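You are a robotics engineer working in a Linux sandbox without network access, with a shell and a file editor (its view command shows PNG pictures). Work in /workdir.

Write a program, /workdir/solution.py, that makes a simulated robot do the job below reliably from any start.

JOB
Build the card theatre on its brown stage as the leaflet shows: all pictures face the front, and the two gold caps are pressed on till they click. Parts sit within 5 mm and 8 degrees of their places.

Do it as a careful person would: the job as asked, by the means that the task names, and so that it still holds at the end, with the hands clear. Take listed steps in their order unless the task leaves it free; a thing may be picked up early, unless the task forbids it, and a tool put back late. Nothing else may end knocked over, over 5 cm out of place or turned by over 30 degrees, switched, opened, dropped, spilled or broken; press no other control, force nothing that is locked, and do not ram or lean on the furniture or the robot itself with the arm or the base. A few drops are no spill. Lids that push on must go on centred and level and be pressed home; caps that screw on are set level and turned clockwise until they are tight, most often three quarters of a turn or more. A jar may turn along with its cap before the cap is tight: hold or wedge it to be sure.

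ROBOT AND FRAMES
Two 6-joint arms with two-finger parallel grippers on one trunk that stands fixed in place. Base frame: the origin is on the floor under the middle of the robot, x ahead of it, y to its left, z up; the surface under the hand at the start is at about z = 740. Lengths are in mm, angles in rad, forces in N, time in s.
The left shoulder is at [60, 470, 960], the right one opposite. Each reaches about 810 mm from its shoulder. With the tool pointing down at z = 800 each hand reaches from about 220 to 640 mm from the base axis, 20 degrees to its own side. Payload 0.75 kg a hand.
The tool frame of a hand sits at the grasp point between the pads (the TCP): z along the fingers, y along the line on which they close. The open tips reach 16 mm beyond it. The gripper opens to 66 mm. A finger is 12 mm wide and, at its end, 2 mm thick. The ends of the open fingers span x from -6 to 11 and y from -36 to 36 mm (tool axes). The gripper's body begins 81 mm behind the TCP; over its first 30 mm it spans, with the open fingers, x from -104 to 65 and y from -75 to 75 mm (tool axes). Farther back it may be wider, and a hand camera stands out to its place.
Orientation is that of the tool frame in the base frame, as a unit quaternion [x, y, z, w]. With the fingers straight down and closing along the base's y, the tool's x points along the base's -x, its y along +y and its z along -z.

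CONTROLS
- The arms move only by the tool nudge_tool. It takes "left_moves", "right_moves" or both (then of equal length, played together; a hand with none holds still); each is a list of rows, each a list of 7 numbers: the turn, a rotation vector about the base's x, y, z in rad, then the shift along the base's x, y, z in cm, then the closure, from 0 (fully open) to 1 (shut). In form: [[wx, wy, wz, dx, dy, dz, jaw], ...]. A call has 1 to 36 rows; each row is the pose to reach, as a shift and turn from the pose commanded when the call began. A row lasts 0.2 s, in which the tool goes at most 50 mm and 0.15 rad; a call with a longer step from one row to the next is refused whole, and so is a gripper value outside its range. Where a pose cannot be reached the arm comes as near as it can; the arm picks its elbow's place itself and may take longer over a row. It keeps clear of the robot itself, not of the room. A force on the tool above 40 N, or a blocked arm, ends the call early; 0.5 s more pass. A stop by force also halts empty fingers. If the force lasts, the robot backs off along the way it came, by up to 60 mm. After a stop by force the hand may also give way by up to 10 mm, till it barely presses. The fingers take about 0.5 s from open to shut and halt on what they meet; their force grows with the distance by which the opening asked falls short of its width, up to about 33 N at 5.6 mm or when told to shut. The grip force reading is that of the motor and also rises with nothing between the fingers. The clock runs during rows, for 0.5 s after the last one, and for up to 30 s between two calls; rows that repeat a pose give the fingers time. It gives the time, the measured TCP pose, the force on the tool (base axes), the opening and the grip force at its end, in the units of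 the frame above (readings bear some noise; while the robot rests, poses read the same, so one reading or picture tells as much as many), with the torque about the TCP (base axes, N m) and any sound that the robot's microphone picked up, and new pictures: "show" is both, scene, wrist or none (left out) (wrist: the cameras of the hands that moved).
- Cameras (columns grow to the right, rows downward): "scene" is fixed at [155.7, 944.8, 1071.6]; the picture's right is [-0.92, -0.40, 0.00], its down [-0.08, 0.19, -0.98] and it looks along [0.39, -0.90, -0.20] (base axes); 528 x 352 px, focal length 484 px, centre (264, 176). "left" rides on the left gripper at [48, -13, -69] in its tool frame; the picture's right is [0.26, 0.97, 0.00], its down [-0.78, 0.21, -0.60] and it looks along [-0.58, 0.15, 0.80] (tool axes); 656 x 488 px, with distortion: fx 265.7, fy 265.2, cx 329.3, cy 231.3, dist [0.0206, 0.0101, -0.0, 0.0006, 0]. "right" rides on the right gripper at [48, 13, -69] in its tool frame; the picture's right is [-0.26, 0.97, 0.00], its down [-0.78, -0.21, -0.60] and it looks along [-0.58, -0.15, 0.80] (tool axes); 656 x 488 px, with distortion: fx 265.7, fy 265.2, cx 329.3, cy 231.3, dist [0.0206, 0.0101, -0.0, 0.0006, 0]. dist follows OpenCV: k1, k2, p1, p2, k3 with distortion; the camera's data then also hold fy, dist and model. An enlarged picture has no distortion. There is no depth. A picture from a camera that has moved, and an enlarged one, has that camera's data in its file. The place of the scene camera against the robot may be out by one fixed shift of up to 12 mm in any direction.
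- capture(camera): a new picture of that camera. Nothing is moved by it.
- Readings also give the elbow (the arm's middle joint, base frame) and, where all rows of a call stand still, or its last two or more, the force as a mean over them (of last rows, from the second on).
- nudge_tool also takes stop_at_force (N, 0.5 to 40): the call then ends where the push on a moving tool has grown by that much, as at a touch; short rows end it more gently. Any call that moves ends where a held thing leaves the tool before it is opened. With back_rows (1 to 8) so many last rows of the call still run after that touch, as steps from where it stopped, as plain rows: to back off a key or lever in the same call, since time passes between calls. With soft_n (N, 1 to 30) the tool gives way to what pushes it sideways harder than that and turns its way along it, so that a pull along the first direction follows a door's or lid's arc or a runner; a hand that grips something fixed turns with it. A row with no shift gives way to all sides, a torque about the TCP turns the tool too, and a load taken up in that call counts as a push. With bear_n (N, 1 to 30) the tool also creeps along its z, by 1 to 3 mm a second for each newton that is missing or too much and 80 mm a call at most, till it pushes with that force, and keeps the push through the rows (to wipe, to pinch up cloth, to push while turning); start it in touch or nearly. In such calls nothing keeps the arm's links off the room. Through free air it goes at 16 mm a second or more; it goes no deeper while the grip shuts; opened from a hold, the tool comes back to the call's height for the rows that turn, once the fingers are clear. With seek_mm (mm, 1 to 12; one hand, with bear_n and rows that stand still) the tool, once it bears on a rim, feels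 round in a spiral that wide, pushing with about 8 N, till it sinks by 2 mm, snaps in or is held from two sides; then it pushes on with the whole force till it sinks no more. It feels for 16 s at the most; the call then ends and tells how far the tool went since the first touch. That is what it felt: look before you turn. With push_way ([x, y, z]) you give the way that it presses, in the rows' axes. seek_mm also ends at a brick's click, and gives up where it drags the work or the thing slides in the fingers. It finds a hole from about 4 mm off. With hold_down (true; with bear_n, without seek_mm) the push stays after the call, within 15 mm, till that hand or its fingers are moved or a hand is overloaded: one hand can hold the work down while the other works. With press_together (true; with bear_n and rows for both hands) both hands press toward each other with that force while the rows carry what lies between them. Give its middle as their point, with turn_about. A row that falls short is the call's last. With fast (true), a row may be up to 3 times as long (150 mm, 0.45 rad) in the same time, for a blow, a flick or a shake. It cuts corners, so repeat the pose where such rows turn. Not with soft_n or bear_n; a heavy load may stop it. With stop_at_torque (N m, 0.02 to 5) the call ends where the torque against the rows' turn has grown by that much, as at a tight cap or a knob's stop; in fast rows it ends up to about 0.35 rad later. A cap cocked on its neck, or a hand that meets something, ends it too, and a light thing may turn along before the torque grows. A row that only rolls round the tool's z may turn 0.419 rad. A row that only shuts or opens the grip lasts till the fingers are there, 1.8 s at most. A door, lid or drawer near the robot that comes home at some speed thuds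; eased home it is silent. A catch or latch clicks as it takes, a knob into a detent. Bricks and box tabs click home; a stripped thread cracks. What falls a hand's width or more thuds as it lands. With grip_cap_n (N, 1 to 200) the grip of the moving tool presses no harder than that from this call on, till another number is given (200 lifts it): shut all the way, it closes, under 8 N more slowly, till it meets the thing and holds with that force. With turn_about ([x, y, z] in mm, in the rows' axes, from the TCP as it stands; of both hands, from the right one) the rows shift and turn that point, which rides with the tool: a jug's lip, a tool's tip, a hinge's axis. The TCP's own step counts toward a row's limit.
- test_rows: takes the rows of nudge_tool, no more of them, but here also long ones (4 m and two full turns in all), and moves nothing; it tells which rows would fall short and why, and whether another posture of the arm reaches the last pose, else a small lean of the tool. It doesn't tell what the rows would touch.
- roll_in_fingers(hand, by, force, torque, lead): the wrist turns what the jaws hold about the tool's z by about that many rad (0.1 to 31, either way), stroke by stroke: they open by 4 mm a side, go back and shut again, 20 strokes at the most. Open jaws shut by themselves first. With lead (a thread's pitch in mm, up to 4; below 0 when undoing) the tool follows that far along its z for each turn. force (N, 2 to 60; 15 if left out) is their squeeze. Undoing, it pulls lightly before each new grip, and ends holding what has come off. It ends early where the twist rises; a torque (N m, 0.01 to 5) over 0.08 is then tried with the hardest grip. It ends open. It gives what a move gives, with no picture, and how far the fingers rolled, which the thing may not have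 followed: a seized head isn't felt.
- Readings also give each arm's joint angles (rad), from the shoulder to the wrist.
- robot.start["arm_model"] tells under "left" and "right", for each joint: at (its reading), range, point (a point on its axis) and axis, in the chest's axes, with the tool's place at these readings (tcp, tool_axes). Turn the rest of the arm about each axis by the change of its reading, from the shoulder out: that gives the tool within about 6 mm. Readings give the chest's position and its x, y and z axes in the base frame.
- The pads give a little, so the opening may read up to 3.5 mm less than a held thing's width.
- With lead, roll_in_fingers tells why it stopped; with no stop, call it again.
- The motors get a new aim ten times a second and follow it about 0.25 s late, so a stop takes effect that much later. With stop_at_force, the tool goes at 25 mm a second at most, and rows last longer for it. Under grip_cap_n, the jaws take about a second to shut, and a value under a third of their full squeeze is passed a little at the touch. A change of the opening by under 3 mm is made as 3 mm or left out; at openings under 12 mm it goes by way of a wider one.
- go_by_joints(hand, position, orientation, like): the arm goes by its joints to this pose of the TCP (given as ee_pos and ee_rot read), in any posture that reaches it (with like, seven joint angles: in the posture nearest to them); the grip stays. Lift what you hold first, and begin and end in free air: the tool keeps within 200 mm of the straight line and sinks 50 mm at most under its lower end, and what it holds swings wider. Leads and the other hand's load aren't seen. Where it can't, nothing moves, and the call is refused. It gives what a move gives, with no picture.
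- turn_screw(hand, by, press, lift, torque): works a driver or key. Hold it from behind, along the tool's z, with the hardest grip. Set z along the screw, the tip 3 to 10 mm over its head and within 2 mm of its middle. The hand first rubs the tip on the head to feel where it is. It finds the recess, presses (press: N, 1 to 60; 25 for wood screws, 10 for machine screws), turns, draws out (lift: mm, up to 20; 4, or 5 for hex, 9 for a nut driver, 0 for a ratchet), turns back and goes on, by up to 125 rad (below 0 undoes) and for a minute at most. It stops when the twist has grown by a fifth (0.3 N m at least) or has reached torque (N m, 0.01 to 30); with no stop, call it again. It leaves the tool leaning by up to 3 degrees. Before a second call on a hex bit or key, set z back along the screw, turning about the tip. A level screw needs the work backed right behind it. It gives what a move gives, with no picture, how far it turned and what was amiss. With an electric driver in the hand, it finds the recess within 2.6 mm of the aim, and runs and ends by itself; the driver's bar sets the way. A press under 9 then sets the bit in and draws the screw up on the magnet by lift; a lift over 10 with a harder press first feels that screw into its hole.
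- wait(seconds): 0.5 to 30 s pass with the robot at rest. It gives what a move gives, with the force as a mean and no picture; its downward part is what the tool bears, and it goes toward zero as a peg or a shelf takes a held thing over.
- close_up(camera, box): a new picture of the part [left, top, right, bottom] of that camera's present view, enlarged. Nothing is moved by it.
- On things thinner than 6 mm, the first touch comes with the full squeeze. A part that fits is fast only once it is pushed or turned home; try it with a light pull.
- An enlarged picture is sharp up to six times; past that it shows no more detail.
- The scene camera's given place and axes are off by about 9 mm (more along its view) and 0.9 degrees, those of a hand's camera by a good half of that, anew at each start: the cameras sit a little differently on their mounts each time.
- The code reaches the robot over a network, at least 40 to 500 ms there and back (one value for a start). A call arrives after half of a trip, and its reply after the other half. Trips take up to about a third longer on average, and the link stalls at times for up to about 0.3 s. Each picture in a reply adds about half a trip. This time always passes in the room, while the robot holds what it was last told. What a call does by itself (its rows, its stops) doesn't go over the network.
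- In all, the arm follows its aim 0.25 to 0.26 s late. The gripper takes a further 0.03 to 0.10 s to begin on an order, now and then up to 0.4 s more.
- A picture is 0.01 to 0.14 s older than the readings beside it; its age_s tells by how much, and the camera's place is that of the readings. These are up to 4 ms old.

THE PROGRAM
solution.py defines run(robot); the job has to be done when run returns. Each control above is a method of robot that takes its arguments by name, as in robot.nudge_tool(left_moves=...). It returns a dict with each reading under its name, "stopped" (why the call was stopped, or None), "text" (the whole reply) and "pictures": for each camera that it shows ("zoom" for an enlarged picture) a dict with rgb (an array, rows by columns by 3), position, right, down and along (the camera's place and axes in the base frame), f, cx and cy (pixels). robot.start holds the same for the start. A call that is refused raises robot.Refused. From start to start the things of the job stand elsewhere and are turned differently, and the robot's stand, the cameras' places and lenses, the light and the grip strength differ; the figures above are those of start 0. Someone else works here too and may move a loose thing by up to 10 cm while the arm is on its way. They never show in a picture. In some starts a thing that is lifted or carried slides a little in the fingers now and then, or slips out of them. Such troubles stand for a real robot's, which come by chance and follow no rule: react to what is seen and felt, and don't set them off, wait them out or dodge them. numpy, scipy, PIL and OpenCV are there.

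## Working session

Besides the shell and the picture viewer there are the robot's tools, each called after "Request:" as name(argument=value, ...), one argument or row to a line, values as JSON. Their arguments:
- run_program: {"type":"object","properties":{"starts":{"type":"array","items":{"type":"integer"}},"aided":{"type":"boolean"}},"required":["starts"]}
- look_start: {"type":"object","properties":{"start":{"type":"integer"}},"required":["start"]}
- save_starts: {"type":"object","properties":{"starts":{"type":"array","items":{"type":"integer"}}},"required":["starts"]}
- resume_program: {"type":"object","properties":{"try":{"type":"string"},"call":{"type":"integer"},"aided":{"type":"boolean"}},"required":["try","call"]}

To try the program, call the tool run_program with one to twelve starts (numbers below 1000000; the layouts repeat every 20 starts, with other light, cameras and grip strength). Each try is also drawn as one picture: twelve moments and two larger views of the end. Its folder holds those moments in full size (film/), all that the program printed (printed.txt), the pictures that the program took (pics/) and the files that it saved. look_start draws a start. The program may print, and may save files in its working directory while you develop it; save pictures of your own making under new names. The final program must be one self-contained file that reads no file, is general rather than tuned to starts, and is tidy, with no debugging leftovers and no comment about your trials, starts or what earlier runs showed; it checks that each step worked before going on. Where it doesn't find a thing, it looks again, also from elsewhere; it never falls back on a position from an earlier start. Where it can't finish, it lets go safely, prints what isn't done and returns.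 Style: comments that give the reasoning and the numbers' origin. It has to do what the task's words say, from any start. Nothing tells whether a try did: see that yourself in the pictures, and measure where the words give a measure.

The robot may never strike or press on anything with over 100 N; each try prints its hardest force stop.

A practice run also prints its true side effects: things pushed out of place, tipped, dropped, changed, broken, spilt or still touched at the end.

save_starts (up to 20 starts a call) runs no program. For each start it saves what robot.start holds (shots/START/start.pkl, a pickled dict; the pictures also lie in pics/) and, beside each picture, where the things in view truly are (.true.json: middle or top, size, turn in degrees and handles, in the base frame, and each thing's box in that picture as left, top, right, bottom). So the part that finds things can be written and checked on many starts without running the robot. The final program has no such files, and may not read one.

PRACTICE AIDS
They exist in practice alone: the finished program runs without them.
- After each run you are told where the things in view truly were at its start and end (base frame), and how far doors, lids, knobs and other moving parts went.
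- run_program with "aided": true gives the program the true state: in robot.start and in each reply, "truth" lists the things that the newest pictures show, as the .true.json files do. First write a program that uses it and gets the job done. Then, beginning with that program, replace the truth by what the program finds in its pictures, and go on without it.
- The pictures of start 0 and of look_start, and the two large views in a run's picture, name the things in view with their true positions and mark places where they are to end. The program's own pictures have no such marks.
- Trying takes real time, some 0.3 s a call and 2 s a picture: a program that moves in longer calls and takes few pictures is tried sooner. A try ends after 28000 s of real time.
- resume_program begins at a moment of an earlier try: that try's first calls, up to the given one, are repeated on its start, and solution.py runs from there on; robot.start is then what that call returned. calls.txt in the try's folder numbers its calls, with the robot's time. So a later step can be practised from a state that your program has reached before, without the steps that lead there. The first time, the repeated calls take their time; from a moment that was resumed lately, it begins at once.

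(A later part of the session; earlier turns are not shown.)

```bash
cd /workdir && cat src/55_plan.py src/45_hand.py; cat dev/seg.sh dev/sum.sh; ls -d */ ; ls tries | tail -15
```

```text
# ----------------------------------------------------------------------------------------------
# Choosing hands and grips
# ----------------------------------------------------------------------------------------------

LEANS = np.arange(0, 41) * DEG
LEANING = np.array([pose(rotation=rot_y(-lean)) for lean in LEANS])
SKEWING = {sign: np.array([turn_about(PINCH, -sign * lean * EX) for lean in LEANS]) for sign in (-1, 1)}
PADS = np.array([finger_corner(1, 0, near, 0, back) for near in (0, 1) for back in range(0, 50, 2)]) * [1, 0, 1]


class Hold:
    """One way for a hand to hold a part.

    grip: the tool's pose in the part's frame; taking, placing: its poses for getting the part and for putting it in.
    Fingers that pinch a card flat have their wrist in the card's plane, and the rear rows can lie beyond its
    reach. Then the fingers take the card a little askew, and bring it to its slot leaning toward the robot.
    The costs only rank the holds; 1 stands for a drawback like a lean of 10 degrees.
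    """
    # Up to this much askew, the pads' slope and the slot's play leave the card untwisted.
    UNFORCED = PAD_SLOPE + Part.UPRIGHT
    # The cost of passing a card to the other hand.
    PASSING = 3.0

    def __init__(self, scene, hand, part, grip, cost=0.0):
        self.scene, self.hand, self.part, self.grip = scene, hand, part, grip
        self.pinch, self.cost = apply(grip, PINCH), cost + 0.4 * (1 + grip[2, 2]) + 0.7 * scene.whim()
        most = min(part.most_lean, part.UPRIGHT)
        self.askew, self.taking = 0.0, self.least_lean(part.pose @ LEANING @ grip, 15, most, most)[1]
        # Fingers that are askew twist the card, and that would jam a short one in its slot.
        if self.pinch[2] > 100 and abs(part.pose[0, 2]) < 0.1 and hand.stretch(self.taking) > Hand.STRETCH - 2:
            skewing = pose(part.pose[:3, 3]) @ grip @ SKEWING[hand.sign]
            degrees = max(round(self.least_lean(skewing, 20, 30 * DEG, 30 * DEG)[0] / DEG), 1)
            # A twisted card pulls at the hand, and a nearly straight arm can't be steered against that.
            degrees += 6 * (degrees * DEG > self.UNFORCED)
            self.askew, self.taking = degrees * DEG, skewing[degrees]
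        leaning = part.above_goal(0) @ pose(part.seat) @ LEANING @ pose(-part.seat) @ grip
        self.lean, self.placing = self.least_lean(leaning, 8, min(part.free_lean, part.most_lean), part.most_lean)

    @property
    def opening(self):
        """Fingers that are askew are aimed at the upright card, and have to take it in wherever it has swayed to."""
        return self.part.opening + round(2 * Wall.SWAY + 12 * self.askew if self.askew else 0)

    @property
    def wedged(self):
        """Whether the card leans too much to go all the way into its slot."""
        return self.part.slotted and self.lean > self.part.UPRIGHT

    @property
    def insecure(self):
        """Whether the fingers have a card by its very edge, where the first touch would pull it out of them."""
        return isinstance(self.part, Card) and self.part.spare(self.pinch) < 3

    def least_lean(self, tools, rise, wanted, most):
        """The first of LEANS whose tool pose is in reach. To keep within the lean wanted, the arm stretches more."""
        stretch = self.hand.stretch(np.array([pose(z * EZ) for z in (-8, rise, -4, rise / 2)])[:, None] @ tools)
        within = (stretch.max(0) <= Hand.STRETCH) | (stretch[2:].max(0) <= Hand.UTMOST) & (LEANS > wanted - 0.99 * DEG)
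        first = (within | (LEANS > most - 0.99 * DEG)).argmax()
        return LEANS[first], tools[first]

    def tool_for(self, height):
        """Where the tool must be for the part, as it really lies in the fingers, to be that high above its place."""
        return self.part.above_goal(height, self.lean) @ inv(self.hand.grip)

    def strain(self, T):
        """A cost for a nearly straight arm, which is hard to steer."""
        stretch = self.hand.stretch(T)
        if stretch > Hand.UTMOST:
            return np.inf
        return 0.5 * (max(stretch - 560, 0) / 35) ** 2 + 0.4 * max(stretch - Hand.STRETCH, 0)

    def crowding(self, T):
        """A cost for having little room at a pose."""
        body = self.hand.body(self.part.opening)
        bulk = body[body[:, 3] > 5]
        room = min(self.scene.clearance(self.hand.balls(T, body), self.part),
                   (self.part.distance(apply(self.grip, bulk[:, :3])) - bulk[:, 3]).min())
        cost = (max(12 - room, 0) / 9) ** 2 + (max(5 - room, 0) / 1.5) ** 2
        return cost if room > 1.5 and self.hand.at_ease(T) else np.inf

    def cost_to_take(self, roughly=False):
        if self.hand.load:
            return 0
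        cost = self.strain(self.taking) + (self.askew / (20 * DEG)) ** 2
        if self.askew > self.UNFORCED:
            # The flatter such fingers lie, the more the slot turns the card in them; near its edge they slip off.
            cost += 10 * self.jamming() + 4 * abs(self.grip[1, 2]) + max(11 + self.part.outside(self.pinch), 0) ** 2 / 2
        return cost if roughly else cost + self.crowding(self.taking)

    def cost_to_place(self, roughly=False):
        part = self.part
        cost = (self.lean / (10 * DEG)) ** 2 + 0.5 * (self.lean > part.UPRIGHT) + self.strain(self.placing)
        cost += 4 * max(self.lean - part.free_lean, 0) / DEG + 25 * self.insecure
        return cost if roughly else cost + self.crowding(part.above_goal(-part.sinks(self.lean), self.lean) @ self.grip)

    def cost_of_both(self, roughly=False):
        return self.cost_to_take(roughly) + self.cost_to_place(roughly)

    def jamming(self):
        """How hard askew fingers press a card against its slot, as a share of their squeeze.

        Their lever is the length over which they overlap the card. The slot has to bear the push that keeps the card
        upright, and what that push leaves of the twist about the vertical.
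        """
        (_, y, z), (_, sine, cosine) = self.pinch, -self.grip[:3, 2]
        lever = np.ptp(np.r_[PADS[self.part.distance(apply(self.grip, PADS)) == 0, 2], PINCH[2]])
        return lever * max(cosine / z, abs(sine - cosine * y / z) / self.part.foot)

    def covering(self):
        """The hand's balls in the part's frame."""
        body = self.hand.body(self.part.opening + 6)
        return np.c_[apply(self.grip, body[:, :3]), body[:, 3]]

    def cost_to_pass(self, other):
        """What it costs to go from this hold to one of the other hand."""
        room = gap_between(self.covering, other.covering) if np.linalg.norm(self.pinch - other.pinch) > 8 else 0
        return self.PASSING + (max(12 - room, 0) / 6) ** 2 if room > 5 else np.inf


def by_cost(holds, cost, most=np.inf):
    """Yields (cost, hold), the cheapest first. cost(hold, True) is quick to work out and never too high."""
    queue = [(hold.cost + cost(hold, True), True, i) for i, hold in enumerate(holds)]
    heapq.heapify(queue)
    while queue and queue[0][0] < most:
        least, rough, i = heapq.heappop(queue)
        if rough:
            heapq.heappush(queue, (holds[i].cost + cost(holds[i], False), False, i))
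        else:
            yield least, holds[i]


def plan(scene, part):
    """The holds that bring a part to its place: one, or more if it is better passed from hand to hand."""
    part.free_lean = scene.free_lean(part)
    fresh = {hand: [Hold(scene, hand, part, *grip) for grip in part.grips(hand.sign)] for hand in scene.hands}
    held = [Hold(scene, hand, part, inv(hand.grip)) for hand in scene.hands if hand.load]
    # However poor the hold that a hand has got already, it is better than none.
    best, first = next(by_cost(held or sum(fresh.values(), []), Hold.cost_of_both), (60, held and held[0]))
    way = [first]
    for hand in scene.hands if isinstance(part, Card) else ():
        # The two hands come from either side, which keeps their motors apart.
        own, others = ([hold for hold in fresh[h] if hold.grip[2, 2] > -0.95] for h in (hand, hand.other))
        givers = [hold for hold in held if hold.hand is hand] if held else own
        givers = list(by_cost(givers, Hold.cost_to_take, best - Hold.PASSING))
        for b, taker in by_cost(others, Hold.cost_to_place) if givers else ():
            if givers[0][0] + Hold.PASSING + b >= best:
                break
            for a, giver in givers:
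                if a + Hold.PASSING + b < best and a + giver.cost_to_pass(taker) + b < best:
                    best, way = a + giver.cost_to_pass(taker) + b, [giver, taker]
        # For a hand to get a new hold on a card that it has, the other one keeps the card meanwhile.
        if held and givers:
            a, giver = givers[0]
            keepers = [(a + giver.cost_to_pass(keeper) + keeper.cost, keeper) for keeper in others]
            for b, taker in by_cost(own, Hold.cost_to_place):
                if a + 2 * Hold.PASSING + b >= best:
                    break
                for c, keeper in keepers:
                    if c + Hold.PASSING + b < best and c + keeper.cost_to_pass(taker) + b < best:
                        best, way = c + keeper.cost_to_pass(taker) + b, [giver, keeper, taker]
    if not way[0]:
        raise Setback(f"no hand can bring the {part.name} to its place")
    return way

# ----------------------------------------------------------------------------------------------
# The hands, in the kit's frame
# ----------------------------------------------------------------------------------------------

class Calibration:
    """A Kalman filter, fed by every picture, for what ties the readings to the kit's frame.

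    The state: a step of the kit's pose, then for each arm the errors of its six joint readings and a step of
    its tool. The wrist's readings are out by some degrees, the other joints' by about half a degree.
    """
    ARM = [0.009] * 3 + [0.035] * 3 + [1.0] * 3 + [0.006] * 3
    # What such a model leaves unexplained from one posture to the next.
    REST = np.array([0.5] * 3 + [0.002] * 3)

    def __init__(self):
        self.kit, self.state = pose((500, 0, MAT_HEIGHT)), np.zeros(30)
        self.covariance = np.diag(np.array([30, 30, 6, 0.003, 0.003, 0.08] + 2 * self.ARM) ** 2)

    def kit_pose(self):
        return moved(self.kit, self.state[:6])


class Hand(Arm):
    """An arm with its fingers and camera.

    load: the part that it holds; grip: that part's pose in the tool frame; doubt: by how many rad the part may
    have turned in the fingers since it was last seen; mount: the camera's pose in the tool frame.
    """
    # Distances between shoulder and wrist: for moving about, for steering finely, and for need. Beyond that, the
    # friction in the nearly straight arm reads as a force that stops it.
    EASY, STRETCH, UTMOST = 590.0, 595.0, 600.0
    # The shoulder's range ends a little above the level; below, the reach is less by this much for each mm.
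    LOW = 0.25

    def __init__(self, robot, side, calibration):
        super().__init__(robot, side)
        self.calibration, self.own = calibration, slice(6, 18) if side == "left" else slice(18, 30)
        picture = robot.start["pictures"][side]
        u, _, v = np.linalg.svd(np.array([picture["right"], picture["down"], picture["along"]]).T)
        self.mount = inv(self.pose) @ pose(picture["position"], u @ v)
        self.rest, self.rest_at = np.zeros(6), np.zeros(3)
        self.load, self.grip, self.doubt, self.lens = None, None, 0.0, View(picture)

    def true_pose(self, state):
        own = state[self.own]
        return (inv(moved(self.calibration.kit, state[:6])) @ forward(self.shoulder, self.q + own[:6])
                @ moved(np.eye(4), own[6:]))

    def rest_near(self, T):
        """What the last picture showed beyond the model; it holds only near where it was taken."""
        return self.rest * np.exp(-(np.linalg.norm(T[:3, 3] - self.rest_at) / 80) ** 2)

    @property
    def tool(self):
        T = self.true_pose(self.calibration.state)
        return moved(T, self.rest_near(T))

    def in_base(self, T):
        return self.calibration.kit_pose() @ T @ inv(moved(np.eye(4), self.calibration.state[self.own][6:]))

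    def joints_for(self, T):
        return inverse(self.shoulder, self.in_base(moved(T, -self.rest_near(T)))) - self.calibration.state[self.own][:6]

    def to_wrist(self, T):
        """From the shoulder to the wrist, for one tool pose or many."""
        wrist = inv(moved(np.eye(4), self.calibration.state[self.own][6:])) @ (0, 0, -WRIST_TO_TCP, 1)
        return (T @ wrist)[..., :3] - apply(inv(self.calibration.kit_pose()), self.shoulder)

    def stretch(self, T):
        """The wrist's distance from the shoulder. A low one counts as farther."""
        wrist = self.to_wrist(T)
        return np.linalg.norm(wrist, axis=-1) + self.LOW * np.maximum(20 - wrist[..., 2], 0)

    def drawn_in(self, T, reach=EASY):
        """T brought within reach: by a turn about its lower end, short of a straight wrist, and the rest by a shift."""
        pivot = apply(T @ self.grip, self.load.seat) if self.load else apply(T, PINCH)
        for _ in range(20):
            if self.stretch(T) <= self.EASY or self.joints_for(T)[4] < 0.3:
                break
            axis = -EY if self.load else unit(np.cross(T[:3, 2], unit(self.to_wrist(T)) - self.LOW * EZ))
            T = turn_about(pivot, DEG * axis) @ T
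        return shifted(T, -unit(self.to_wrist(T) * [1, 1, 0]) * max(self.stretch(T) - reach, 0))

    def at_ease(self, T):
        """Whether a pose is well inside the joints' ranges and away from the straight wrist."""
        q = self.joints_for(T)
        return (self.stretch(T) < self.UTMOST + 2 and np.linalg.norm(self.to_wrist(T)[:2]) > 150 and q[1] < 1.19
                and abs(q[3]) < 2.4 and 0.2 < q[4] < 2.12 and abs(q[5]) < 2.9)

    def move(self, poses, insist=0.0):
        if not self.follow([forward(self.shoulder, self.joints_for(T)) for T in poses], insist):
            raise Setback(f"the {self.side} arm was stopped")

    def go_straight(self, T, mm=6):
        self.move(line_to(self.tool, T, mm, mm / 150))

    def steer(self, T, near_enough, tries=8):
        """Aim at a nearby pose again and again; friction leaves each try about a millimetre off."""
        for _ in range(tries):
            if near_enough():
                return True
            self.move([T, T], insist=0.5)
        return near_enough()

    def creep(self, poses, there):
        """Go on from pose to pose until there() holds. Unlike steering, this never turns back."""
        for T in poses:
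            if there():
                return True
            self.move([T, T])
        return there()

    def settle_at(self, T, mm):
        """Make up for friction at the end of a move. What is left of over 9 mm isn't due to friction."""
        def off():
            return np.linalg.norm(apply(self.tool, PINCH) - apply(T, PINCH))

        if off() > 9:
            raise Setback(f"something is in the {self.side} hand's way")
        self.steer(T, lambda: off() < mm, 4)

    def open_to(self, gap):
        self.jaw = 1 - gap / OPENING
        self.send([self.aim])

    def rest_a_moment(self):
        self.call(self.robot.wait, seconds=0.5)

    @functools.lru_cache(64)
    def body(self, gap):
        """Balls (x, y, z, radius) in the tool's frame that cover the hand, as the other hand's camera shows it."""
        fingers = [(*np.mean([finger_corner(s, gap, n, outside, back) for n in near], 0), 0.05 * back)
                   for s in (-1, 1) for back in (0, 4, 8, 14, 21, 30, 40, 50) for outside in (0, 1)
                   for near in ([0], [1], [0, 1])]
        knuckles = [(x, s * (gap / 2 + 13), z, 14) for s in (-1, 1) for x in (-11, 11) for z in (-44, -60)]
        rail = [(x, y, -86, 19) for x in (-6, 6) for y in range(-60, 61, 15)]
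        camera = [(50, -13 * self.sign, -78, 17), (30, -13 * self.sign, -82, 10)]
        housing = [(x, y, z, 27) for x, z in ((-85, -112), (-62, -124)) for y in (-5, 5)]
        wrist = [(-6, 0, z, 35) for z in range(-200, -119, 20)]
        return np.array(fingers + knuckles + rail + camera + housing + wrist)

    def laden_body(self):
        body = np.concatenate([self.body(gap) for gap in {round(self.gap), round(OPENING * (1 - self.jaw))}])
        if not self.load:
            return body
        points = apply(self.grip, self.load.points)
        return np.r_[body, np.c_[points, 1 + self.doubt * np.linalg.norm(points - PINCH, axis=1)]]

    def balls(self, T=None, body=None):
        """The hand and forearm in the kit's frame."""
        T, body = self.tool if T is None else T, self.body(round(self.gap)) if body is None else body
        elbow, wrist, _ = arm_points(self.shoulder, inverse(self.shoulder, self.in_base(T)))
        forearm = apply(inv(self.calibration.kit_pose()), np.linspace(wrist, elbow, 9))
        return np.r_[np.c_[apply(T, body[:, :3]), body[:, 3]], np.c_[forearm, np.full(9, 38)]]


def gap_between(a, b):
    return (cdist(a[:, :3], b[:, :3]) - a[:, 3:] - b[:, 3]).min()


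def behind_balls(eye, points, balls):
    """Which points the balls hide from the eye, with a margin of 3 to 6 mm."""
    way, far = unit(points - eye), np.linalg.norm(points - eye, axis=1)
    centres = balls[:, :3] - eye
    along = way @ centres.T
    near_ray = (centres ** 2).sum(1) - along ** 2 < (balls[:, 3] + np.clip(3 + 2 * balls[:, 3], 0, 6)) ** 2
    return (near_ray & (along > 0) & (along < far[:, None] + 3)).any(1)
#!/bin/bash
# dev/seg.sh RUN_START 'part' [grep -E pattern] [cols]
awk -v p="== $2" 'index($0,"==")==1{on=index($0,p)==1} on' /workdir/runs/$1/log.txt | grep -E "${3:-.}" | sed -E 's/  */ /g; s/\[ /[/g' | cut -c1-${4:-140}
#!/bin/bash
# dev/sum.sh RUNNO : compact summary of the logs
for d in /workdir/runs/$1_start*; do echo "--- $(basename $d)"; grep -E "SETBACK|!!|Error|DONE" $d/log.txt | grep -v "heard: snap'\]" | cut -c1-${2:-150} | head -${3:-14}; done
dev/
pics/
runs/
shots/
src/
start0/ls: cannot access 'tries': No such file or directory
```

```bash
cd /workdir && cat src/25_parts.py | cut -c1-200; cat src/40_arm.py
```

```text
# ----------------------------------------------------------------------------------------------
# The parts. A card's frame has the origin in the middle of its lower edge and the kit's axes when
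# the card stands upright with its picture to the front. Outlines are (to the right, up) in mm.
# ----------------------------------------------------------------------------------------------

def oval(u, v, half_width, half_height=None, corners=16, phase=0.0):
    a = 2 * np.pi * (np.arange(corners) + phase) / corners
    return np.c_[u + half_width * np.cos(a), v + (half_height or half_width) * np.sin(a)]


def mirrored(*right_half, u=0.0):
    """The outline whose right half is given from the bottom up."""
    half = np.array(right_half, float)
    return np.r_[half, (half * [-1, 1])[half[:, 0] > 0][::-1]] + [u, 0]


def notch(u, top, depth, mouth=4):
    """A V-mouthed notch in a top edge, from right to left."""
    side = [(4.6, top), (1.3, top - mouth), (1.3, top - depth)]
    return [(u + du, v) for du, v in side] + [(u - du, v) for du, v in side[::-1]]


def heel(u):
    """The chamfered lower right corner of a card."""
    return [(u - 2, 0), (u, 3)]


class Part:
    """pose: where it was last seen, in the kit's frame; goal: its place; entry: how far it sinks in there.

    ends: the two ends of the edge that it rests on; play: how far off they may be, across and along that edge,
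    when it is lowered (about half of what its place's bevels take in); sway: how far that place has shifted
    toward the back because the walls lean; bevel: the depth of its place's bevel; opening: the fingers' gap for
    taking it; most_lean, free_lean: how far it may lean when it is put in, and how far without touching others.
    """
    pose, built, sway, free_lean = None, False, 0.0, np.pi / 2
    bevel, slotted, leeway = 1.5, False, (3.5, 3.5, 2.5)
    # Up to this lean a card goes all the way into its slot.
    UPRIGHT = 3 * DEG

    def __init__(self, name, goal, entry, ends):
        self.name, self.goal, self.on_stage, self.entry = name, goal, goal, entry
        self.ends = np.array([ends, np.multiply(ends, [1, -1, 1])], float)
        self.seat = self.ends.mean(0)

    def above_goal(self, height, lean=0.0):
        """Its pose with the seat that high above the mouth of its place, leaning toward its picture's side."""
        return shifted(self.goal, (self.sway, 0, self.entry + height)) @ turn_about(self.seat, -lean * EY)

    def sinks(self, lean):
        """How deep it is lowered before it is let go. Below its bevel, a slot is 0.6 mm wider than a card."""
        return min(self.entry - 1.5, self.bevel + 0.6 / max(lean, 1e-3))

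    def between_fingers(self, T):
        """The pose in the tool frame that shut fingers give it, if they found it at T."""
        return shifted(T, -apply(T, self.middle)[1] * EY)

    def off_mouth(self, T):
        """For both ends at the pose T: how far across, along and above the mouth of its place they are."""
        return apply(inv(self.above_goal(0)) @ T, self.ends) - self.ends

    def in_place(self, T):
        """The job allows 5 mm and 8 degrees; the rest is a margin for the error of a fit."""
        off = apply(T, self.middle) - apply(self.goal, self.middle)
        return (np.abs(off) < self.leeway).all() and np.linalg.norm(step_between(self.goal, T)[3:]) < 7 * DEG


class Card(Part):
    """A 2 mm card, given as coloured polygons (counter-clockwise) that are painted in their order."""
    PIXELS_PER_MM = 4
    thickness, opening, most_lean, play, slotted = 2.0, 15.0, 40 * DEG, (0.9, 1.5), True

    def __init__(self, name, goal, entry, shapes, ends=None):
        shapes = [(colour, np.asarray(outline, float)) for colour, outline in shapes]
        corners = np.concatenate([outline for _, outline in shapes])
        self.low, self.high = corners.min(0) - 30, corners.max(0) + 30
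        self.middle = np.array([0, 0, corners[:, 1].max() / 2])
        self.foot = np.abs(corners[corners[:, 1] < 8, 0]).max()
        super().__init__(name, goal, entry, ends or (0, self.foot - 2, 0))
        layers = np.zeros(self._cell(self.high)[::-1] + 1, np.uint8)
        for i, (_, outline) in enumerate(shapes):
            cv2.fillPoly(layers, [self._cell(outline).astype(np.int32)], i + 1)
        self.field = (ndimage.distance_transform_edt(layers == 0) - ndimage.distance_transform_edt(layers))
        self.field /= self.PIXELS_PER_MM
        colours = np.array([[np.nan] * 3] + [colour for colour, _ in shapes])
        lines = []
        for colour, outline in shapes:
            outline = np.c_[-np.ones(len(outline)), -outline[:, 0], outline[:, 1]]
            for a, b in zip(outline, np.roll(outline, -1, 0)):
                lines.append(Edges.line(a, b, unit(np.cross(b - a, EX)), colour, spacing=1.2, trim=0.4))
        edges = Edges(lines)
        inner, edges.outer = (colours[self._look_up(layers, edges.point + s * edges.inward)] for s in (0.55, -0.55))
        self.front = edges.pick((inner == edges.inner).all(1) & (inner != edges.outer).any(1))
        self.rim = self.front.pick(np.isnan(self.front.outer[:, 0]))
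        self.points = self.rim.point[np.unique(self.rim.point // 6, axis=0, return_index=True)[1]] * [0, 1, 1]
        self.radius = np.linalg.norm(self.points - self.middle, axis=1).max()

    def _cell(self, flat):
        return np.round((np.clip(flat, self.low, self.high) - self.low) * self.PIXELS_PER_MM).astype(int)

    def _look_up(self, table, points):
        cell = self._cell(points[..., 1:] * [-1, 1])
        return table[cell[..., 1], cell[..., 0]]

    def outside(self, points):
        """How far outside the outline points lie, seen from the front; below 0 inside."""
        flat = points[..., 1:] * [-1, 1]
        return self._look_up(self.field, points) + np.linalg.norm(flat - np.clip(flat, self.low, self.high), axis=-1)

    def distance(self, points):
        return np.hypot(np.maximum(self.outside(points), 0), np.maximum(np.abs(points[..., 0]) - 1, 0))

    def between_fingers(self, T):
        sine = np.cross(T[:3, 0], EY) * np.sign(T[1, 0])
        return super().between_fingers(turn_about(PINCH, unit(sine) * np.arcsin(np.linalg.norm(sine))) @ T)

    def hides(self, eye, points):
        """Which points lie behind it, with a margin of about 2 mm."""
        hidden = np.zeros(len(points), bool)
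        for x in (-2, 0, 2):
            share = (x - points[:, 0]) / (eye[0] - points[:, 0] + 1e-9)
            hidden |= (share > 0) & (share < 1) & (self.outside(points + share[:, None] * (eye - points)) < 1.5)
        return hidden

    def edges(self, eye):
        edges = self.front.pick(unit(eye - self.front.point)[:, 0] < -0.04)
        # The cut edge is pale. Where it shows beside a pale picture, the outline is that of the card's back.
        merged = np.isnan(edges.outer[:, 0]) & (edges.inner[:, 1] > 200) & (edges.inner[:, 0] > edges.inner[:, 2])
        edges.point[merged & (((eye - edges.point) * edges.inward).sum(1) < 0), 0] = 1
        return edges

    def spare(self, pinch):
        """How far, up to 20 mm, it can slide before it leaves the fingers: straight down, or swung under them."""
        ways = np.array([EZ, unit(pinch - self.middle)])
        gone = (self.outside(pinch + np.arange(1.5, 21)[:, None, None] * ways) > 1.5).any(1)
        return np.r_[gone, True].argmax()

    def grips(self, sign):
        """Tool poses in the card's frame that pinch it flat, with the camera on the lower side, and their costs."""
        depths = np.arange(-150.0, 150)
        # The part of the fingers that presses, with a margin for missing the aim.
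        pad = np.array([(x, 0, z) for x in (-7, -4, 0, 4, 7) for z in (2, -1, -4, -7, -10)])
        for tilt in np.arange(0, 81, 8) * DEG:
            R = rot(-sign * tilt * EX) @ rot_z(-sign * 90 * DEG) @ FINGERS_DOWN
            for aside in np.arange(-120, 121, 3 if self.radius < 60 else 6):
                line = self.middle + aside * R[:, 0] + depths[:, None] * R[:, 2]
                inside = np.flatnonzero(self.outside(line) < 0)
                for pinch in line[inside[0] + np.array([7, 10, 13, 17, 22, 28])] if len(inside) else ():
                    bare = (self.outside(pinch + pad @ R.T) > 0).mean()
                    # Far from the middle, friction in a slot would turn the card in the fingers.
                    if bare < 0.4 and pinch[2] > 8:
                        yield (pose(pinch - R @ PINCH, R),
                               3 * bare + abs(pinch[1]) / 40 + ((20 - self.spare(pinch)) / 8) ** 2)


class Wall(Card):
    """A card that carries the roof. Walls and roof may sway until they are straightened at the end."""
    leeway = (10, 3.5, 2.5)
    # How far its slot lets its notches sway to either side.
    SWAY = 6.5


class RoofCard(Card):
    """A card that goes into the V-mouthed notches of others."""
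    play, bevel, slotted, leeway = (1.5, 1.5), 4.0, False, Wall.leeway


class Rail(RoofCard):
    """It runs from the front to the back, so a lean would lift one of its ends off its wall."""
    most_lean = Part.UPRIGHT


class Bunting(RoofCard):
    """It hangs by its ears, so it rights itself."""
    most_lean = 22 * DEG


class Cap(Part):
    """A domed cap; its frame has the origin in the middle of its open end."""
    # Its colour at the outline, where the gold mirrors the surroundings.
    GOLD = (150, 115, 50)
    # Radius and height along its side.
    PROFILE = np.array([(9, 0), (9, 4), (9, 8), (9, 11), (7.6, 14.5), (5, 17), (0, 18)], float)
    middle, radius, foot, thickness = np.array([0, 0, 9.0]), 13.0, 4.0, 18.0
    opening, most_lean, play = 36.0, 0.0, (0.6, 0.6)
    points = np.r_[np.c_[oval(0, 0, 9), np.zeros(16)], [(0, 0, 18)]]

    def distance(self, points):
        return np.hypot(np.maximum(np.hypot(points[..., 0], points[..., 1]) - 9, 0),
                        np.maximum(np.abs(points[..., 2] - 9) - 9, 0))

    def hides(self, eye, points):
        way = unit(eye - points)
        along = np.maximum(((self.middle - points) * way).sum(1), 0)
        return np.linalg.norm(points + along[:, None] * way - self.middle, axis=1) < self.radius

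    def edges(self, eye):
        """Its outline as seen from the eye: the convex hull of rings round it."""
        rings = np.concatenate([np.c_[oval(0, 0, r, corners=48), np.full(48, z)] for r, z in self.PROFILE])
        sight = unit(self.middle - eye)
        across = np.linalg.svd(sight[None])[2][1:]
        flat = (rings - eye) @ across.T / ((rings - eye) @ sight)[:, None]
        hull = rings[cv2.convexHull(1000 * flat.astype(np.float32), returnPoints=False).ravel()]
        lines = []
        for a, b in zip(hull, np.roll(hull, -1, 0)):
            inward = np.cross(b - a, unit(a - eye))
            if np.linalg.norm(inward) > 0.3:
                lines.append(Edges.line(a, b, unit(inward) * np.sign(inward @ (self.middle - a)), self.GOLD,
                                        spacing=1.0, trim=0))
        return Edges(lines)

    def grips(self, sign):
        """Tool poses that take it by its straight side, with the fingers' ends 5 mm above the ground."""
        for turn in np.arange(-45, 91, 15) * DEG:
            for tilt in np.arange(0, 49, 4) * DEG:
                R = rot_z(-sign * turn) @ rot_y(-tilt) @ FINGERS_DOWN
                yield pose(9 * EZ - R @ (PINCH - 4 * EZ), R), 0.3 * abs(turn - 15 * DEG)


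SLOT_DEPTH, NOTCH_DEPTH, EAR_NOTCH, WALL_HEIGHT, RAIL_HEIGHT, EAR_HEIGHT = 14.0, 9.0, 7.0, 135.0, 27.0, 24.0
# From the roof's middle to the walls and to the rails.
WALL_X, RAIL_Y = 63.0, 78.0


def waves(colour, count, top):
    middles = 20 * np.arange(count)[::-1] - 10 * (count - 1)
    crest = ((10, -5.6), (8, -2.7), (3.1, -0.5), (-3.1, -0.5), (-8, -2.7))
    outline = mirrored(*heel(10 * count), *[(u + du, top + dv) for u in middles for du, dv in crest if u + du >= 0])
    foam = mirrored((0, -5.4), (4, -5.8), (7.9, -7.8), (7, -5.6), (4, -3.8), (0, -3.2))
    return [(colour, outline)] + [((225, 235, 230), foam + (u, top)) for u in middles]


def duck():
    outline = [(-10, 3), (-8, 0), *heel(10), (10, 29.3), (15.8, 34.6), (15.8, 41), (13.2, 43.8), (15.7, 44.7),
               (19.1, 49), (19.1, 54.5), (15.7, 59), (10.6, 60.6), (5.6, 59), (2.4, 54.5), (2.4, 48.3), (0, 48.7),
               (-10, 46.8), (-13.6, 43.7), (-22, 50), (-16, 38), (-16, 34.6), (-10, 29.3)]
    return [((240, 185, 30), outline), ((245, 120, 35), [(19.1, 48.5), (26.5, 49.8), (19.1, 54)]),
            ((205, 140, 20), oval(-2, 38, 9, 5))]


def frog():
    green = (70, 135, 50)
    return ([(green, mirrored(*heel(8), (8, 28.4), (14.2, 34.5), (14.2, 42), (9, 47.5), (0, 50.2))),
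             ((175, 200, 120), oval(0, 34, 7, 5))]
            + [(colour, oval(u, 50.2, r, corners=n, phase=0.5)) for u in (-7, 7)
               for colour, r, n in ((green, 5, 8), ((215, 215, 200), 3.6, 16), ((35, 32, 25), 1.8, 12))])


def boat():
    return [((210, 208, 192), mirrored(*heel(14), (14, 49.5), (0, 74))),
            ((190, 50, 40), mirrored((14, 36), (24, 49.5)))]


def reeds():
    stalks = ((-11, 68.7), (0, 60.7), (11, 53))
    outline = [(-17, 3), (-15, 0), *heel(17), (17, 50), (15, 59), (11, 63.5), (7, 59), (5.5, 50), (4, 67), (0, 71.3),
               (-4, 67), (-5.5, 53), (-7, 75), (-11, 79.3), (-15, 75), (-17, 52)]
    return ([((75, 140, 55), outline)] + [((50, 80, 35), mirrored((0.7, 14), (0.7, v), u=u)) for u, v in stalks]
            + [((125, 80, 45), oval(u, v, 3, 8)) for u, v in stalks])


def tree(crown, dots):
    return ([((135, 85, 48), mirrored(*heel(11), (11, 60))), (crown, oval(0, 74, 22, corners=12, phase=0.5)),
             (crown, mirrored((0, 51), (6, 51.8), (11, 53.8), (11, 60)))]
            + [(dots, oval(u, v, 2.9)) for u, v in oval(0, 74, 13, corners=6, phase=0.287)])


def backdrop():
    top = [(100, WALL_HEIGHT)] + notch(RAIL_Y, WALL_HEIGHT, NOTCH_DEPTH)
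    return [((185, 220, 238), mirrored((100, 40), *top)),
            ((120, 185, 70), [(-100, 40), (100, 40), (100, 55), (80, 59.6), (60, 61), (40, 59.6), (22, 56), (11, 52),
                              (0, 58.7), (-25, 66.8), (-50, 69.4), (-75, 66.8), (-100, 58.7)]),
            ((60, 135, 190), mirrored(*heel(80), (80, 15.3), (100, 15.3), (100, 40)))]


def arch():
    return ([((225, 55, 45), mirrored((0, 100), (40, 100), (65, 70), (65, 3), (67, 0), *heel(95), (95, 15.3),
                                      (100, 15.3), (100, WALL_HEIGHT), *notch(RAIL_Y, WALL_HEIGHT, NOTCH_DEPTH))),
             ((250, 200, 70), mirrored((100, 108), (100, 111)))]
            + [((250, 200, 70), oval(u, 120, 3)) for u in range(-60, 61, 15)])


def rail():
    under = [(u, -v) for u, v in notch(WALL_X, 0, NOTCH_DEPTH, 5)[::-1]]
    return [((125, 82, 48), mirrored(*under, (78, 0), (78, RAIL_HEIGHT), *notch(21, RAIL_HEIGHT, EAR_NOTCH)))]


def bunting(colour, flags):
    return ([(colour, mirrored(*heel(75), (75, EAR_HEIGHT), (90, EAR_HEIGHT), (90, 38)))]
            + [(flags, mirrored((0, 4), (7, 22), u=u)) for u in range(-63, 64, 18)])


def leaflet():
    """The parts in the order of the leaflet's steps, with their places."""
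    floor = STAGE_TOP - SLOT_DEPTH
    rails = floor + WALL_HEIGHT - 2 * NOTCH_DEPTH

    def slotted(name, row, y, shapes, kind=Card):
        return kind(name, pose((STAGE_ROWS[row], y, floor)), SLOT_DEPTH, shapes)

    def hung(name, row, shapes):
        goal = pose((STAGE_ROWS[row], 0, rails + RAIL_HEIGHT - EAR_NOTCH - EAR_HEIGHT))
        return Bunting(name, goal, EAR_NOTCH, shapes, (0, RAIL_Y, EAR_HEIGHT))

    def roof(name, s):
        goal = pose((STAGE_ROWS[3], s * RAIL_Y, rails), rot_z(s * 90 * DEG))
        return Rail(name, goal, 2 * NOTCH_DEPTH, rail(), (0, WALL_X, 0))

    def cap(name, s):
        return Cap(name, pose((PEG[0], s * PEG[1], APRON_TOP)), PEG[2] - APRON_TOP, (0, 0, 0))

    return [cap("right cap", -1), cap("left cap", 1),
            slotted("blue waves", 1, 0, waves((50, 110, 190), 5, 30)),
            slotted("teal waves", 4, 0, waves((50, 160, 140), 4, 38)),
            slotted("boat", 5, -8, boat()), slotted("frog", 2, -30, frog()), slotted("duck", 2, 22, duck()),
            slotted("left reeds", 3, 58, reeds()), slotted("right reeds", 3, -58, reeds()),
            slotted("autumn tree", 5, -58, tree((245, 125, 40), (220, 55, 45))),
            slotted("blossom tree", 5, 50, tree((245, 160, 185), (250, 250, 245))),
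            slotted("backdrop", 6, 0, backdrop(), Wall), slotted("arch", 0, 0, arch(), Wall),
            roof("right rail", -1), roof("left rail", 1),
            hung("purple bunting", 4, bunting((140, 80, 155), (235, 170, 30))),
            hung("cream bunting", 2, bunting((235, 220, 165), (205, 50, 40)))]

# ----------------------------------------------------------------------------------------------
# One arm, in the terms of its own readings
# ----------------------------------------------------------------------------------------------

class Setback(Exception):
    """A step didn't work out."""


class Arm:
    """Moves an arm so that its reading, not just its command, gets where it should.

    A joint sags under the arm's weight, and follows its command only once that is ahead by more than its
    friction allows. Both are added to the commands.
    """
    # Fitted to commands and readings in free air: rad per mm of the weight's lever, and rad to either side.
    SAG = np.array([0, 41, 36, 95, 65, 0]) * 1e-6
    PLAY = np.array([5.2, 14.3, 9.2, 3.6, 2.6, 6.0]) * 1e-3
    # The straight arm's wrist is 605.8 mm from the shoulder; a row beyond that would end its call.
    LONGEST = 604.5
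    # A little less than the 50 mm and 0.15 rad that a row may take.
    ROW = (48, 0.145)

    def __init__(self, robot, side):
        self.robot, self.side = robot, side
        self.sign = 1 if side == "left" else -1
        self.signs = np.array([-self.sign, 1, 1, -self.sign, 1, -self.sign])
        model = robot.start["arm_model"][side]
        self.shoulder = np.round(robot.start["chest position"]) + model["point"][1]
        self.jaw, self.aim, self.other = 0.0, None, None
        self.note(robot.start)

    def call(self, control, **arguments):
        """An arm at rest creeps, so both arms take in every reply."""
        reply = control(**arguments)
        self.note(reply)
        self.other.note(reply)

    def note(self, reply):
        """Take in a reading. The angles come in steps of 1.5 mrad, so they are refined with the tool's pose."""
        self.reply, self.gap = reply, reply[self.side + "_finger_gap"]
        q = np.array(reply[self.side + "_joint angles"])[[0, 1, 3, 4, 5, 6]] * self.signs
        read = pose(reply[self.side + "_ee_pos"], Rotation.from_quat(reply[self.side + "_ee_rot"]).as_matrix())
        T, noise = forward(self.shoulder, q), np.array([0.1] * 3 + [0.001] * 3)
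        J = np.array([step_between(T, forward(self.shoulder, q + 1e-5 * e)) / noise / 1e-5 for e in np.eye(6)])
        self.q = q + np.linalg.solve(J @ J.T + np.eye(6) / 0.0006 ** 2, J @ (step_between(T, read) / noise))
        self.pose = forward(self.shoulder, self.q)

    def heard(self):
        return " ".join(line for line in self.reply["text"].splitlines() if line.startswith("heard"))

    def sag(self, q):
        def height(angles):
            return apply(forward(self.shoulder, angles), -100 * EZ)[2]

        return self.SAG * (np.array([height(q + 1e-4 * e) for e in np.eye(6)]) - height(q)) / 1e-4

    def within_reach(self, T):
        wrist = T[:3, 3] - WRIST_TO_TCP * T[:3, 2] - self.shoulder
        return shifted(T, -unit(wrist) * max(np.linalg.norm(wrist) - self.LONGEST, 0))

    def set_aim(self):
        """Rows count from the commanded pose, which no reading tells; a move by the joints sets it."""
        self.aim = self.within_reach(forward(self.shoulder, self.q + self.sag(self.q)))
        self.call(self.robot.go_by_joints, hand=self.side, position=self.aim[:3, 3].tolist(),
                  orientation=Rotation.from_matrix(self.aim[:3, :3]).as_quat().tolist(),
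                  like=list(self.reply[self.side + "_joint angles"]))

    def relax(self):
        """Push down with no more than friction can hold, so that the hand stays put when the fingers open."""
        self.send(line_to(self.aim, shifted(forward(self.shoulder, self.q + self.sag(self.q)), -5 * EZ), *self.ROW))

    def send(self, aims, **options):
        """Command these poses, one row each. Returns whether they all ran."""
        for first in range(0, len(aims), 36):
            some = [self.within_reach(T) for T in aims[first:first + 36]]
            steps = [step_between(self.aim, T) for T in some]
            rows = [np.r_[s[3:], s[:3] / 10, self.jaw].tolist() for s in steps]
            self.call(self.robot.nudge_tool, **{self.side + "_moves": rows}, **options)
            self.aim = some[-1]
            if self.reply["stopped"] or "bear_n" in options:
                self.aim = self.pose
                return False
            if "out of reach" in self.reply["text"]:
                self.set_aim()
                return False
        return True

    def follow(self, poses, insist=0.0):
        """Make the reading pass through these poses, one row each.

        insist: the share of the joints' present lag beyond their play that is taken to last.
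        """
        aims, q = [self.aim], self.q
        lag = inverse(self.shoulder, self.aim) - q - self.sag(q)
        ahead = np.clip(lag, -self.PLAY, self.PLAY)
        extra = insist * (lag - ahead)
        for T in poses:
            turn = inverse(self.shoulder, T) - q
            share = np.clip(np.abs(turn) / 0.0007 - 0.3, 0, 1)
            q, ahead = q + turn, ahead + share * (np.sign(turn) * self.PLAY - ahead)
            # A nearly straight arm overshoots unless a row changes the elbow's bend by less than a quarter.
            mm = np.clip(40 * (q[2] - STRAIGHT_ELBOW) ** 2, 6, self.ROW[0])
            aims += line_to(aims[-1], forward(self.shoulder, q + self.sag(q) + ahead + extra), mm, self.ROW[1])
        return self.send(aims[1:])


def line_to(A, B, mm, rad):
    """Poses from A (left out) straight to B, at most so far apart."""
    step = step_between(A, B)
    n = int(max(np.linalg.norm(step[:3]) / mm, np.linalg.norm(step[3:]) / rad)) + 1
    return [moved(A, step * k / n) for k in range(1, n + 1)]
```

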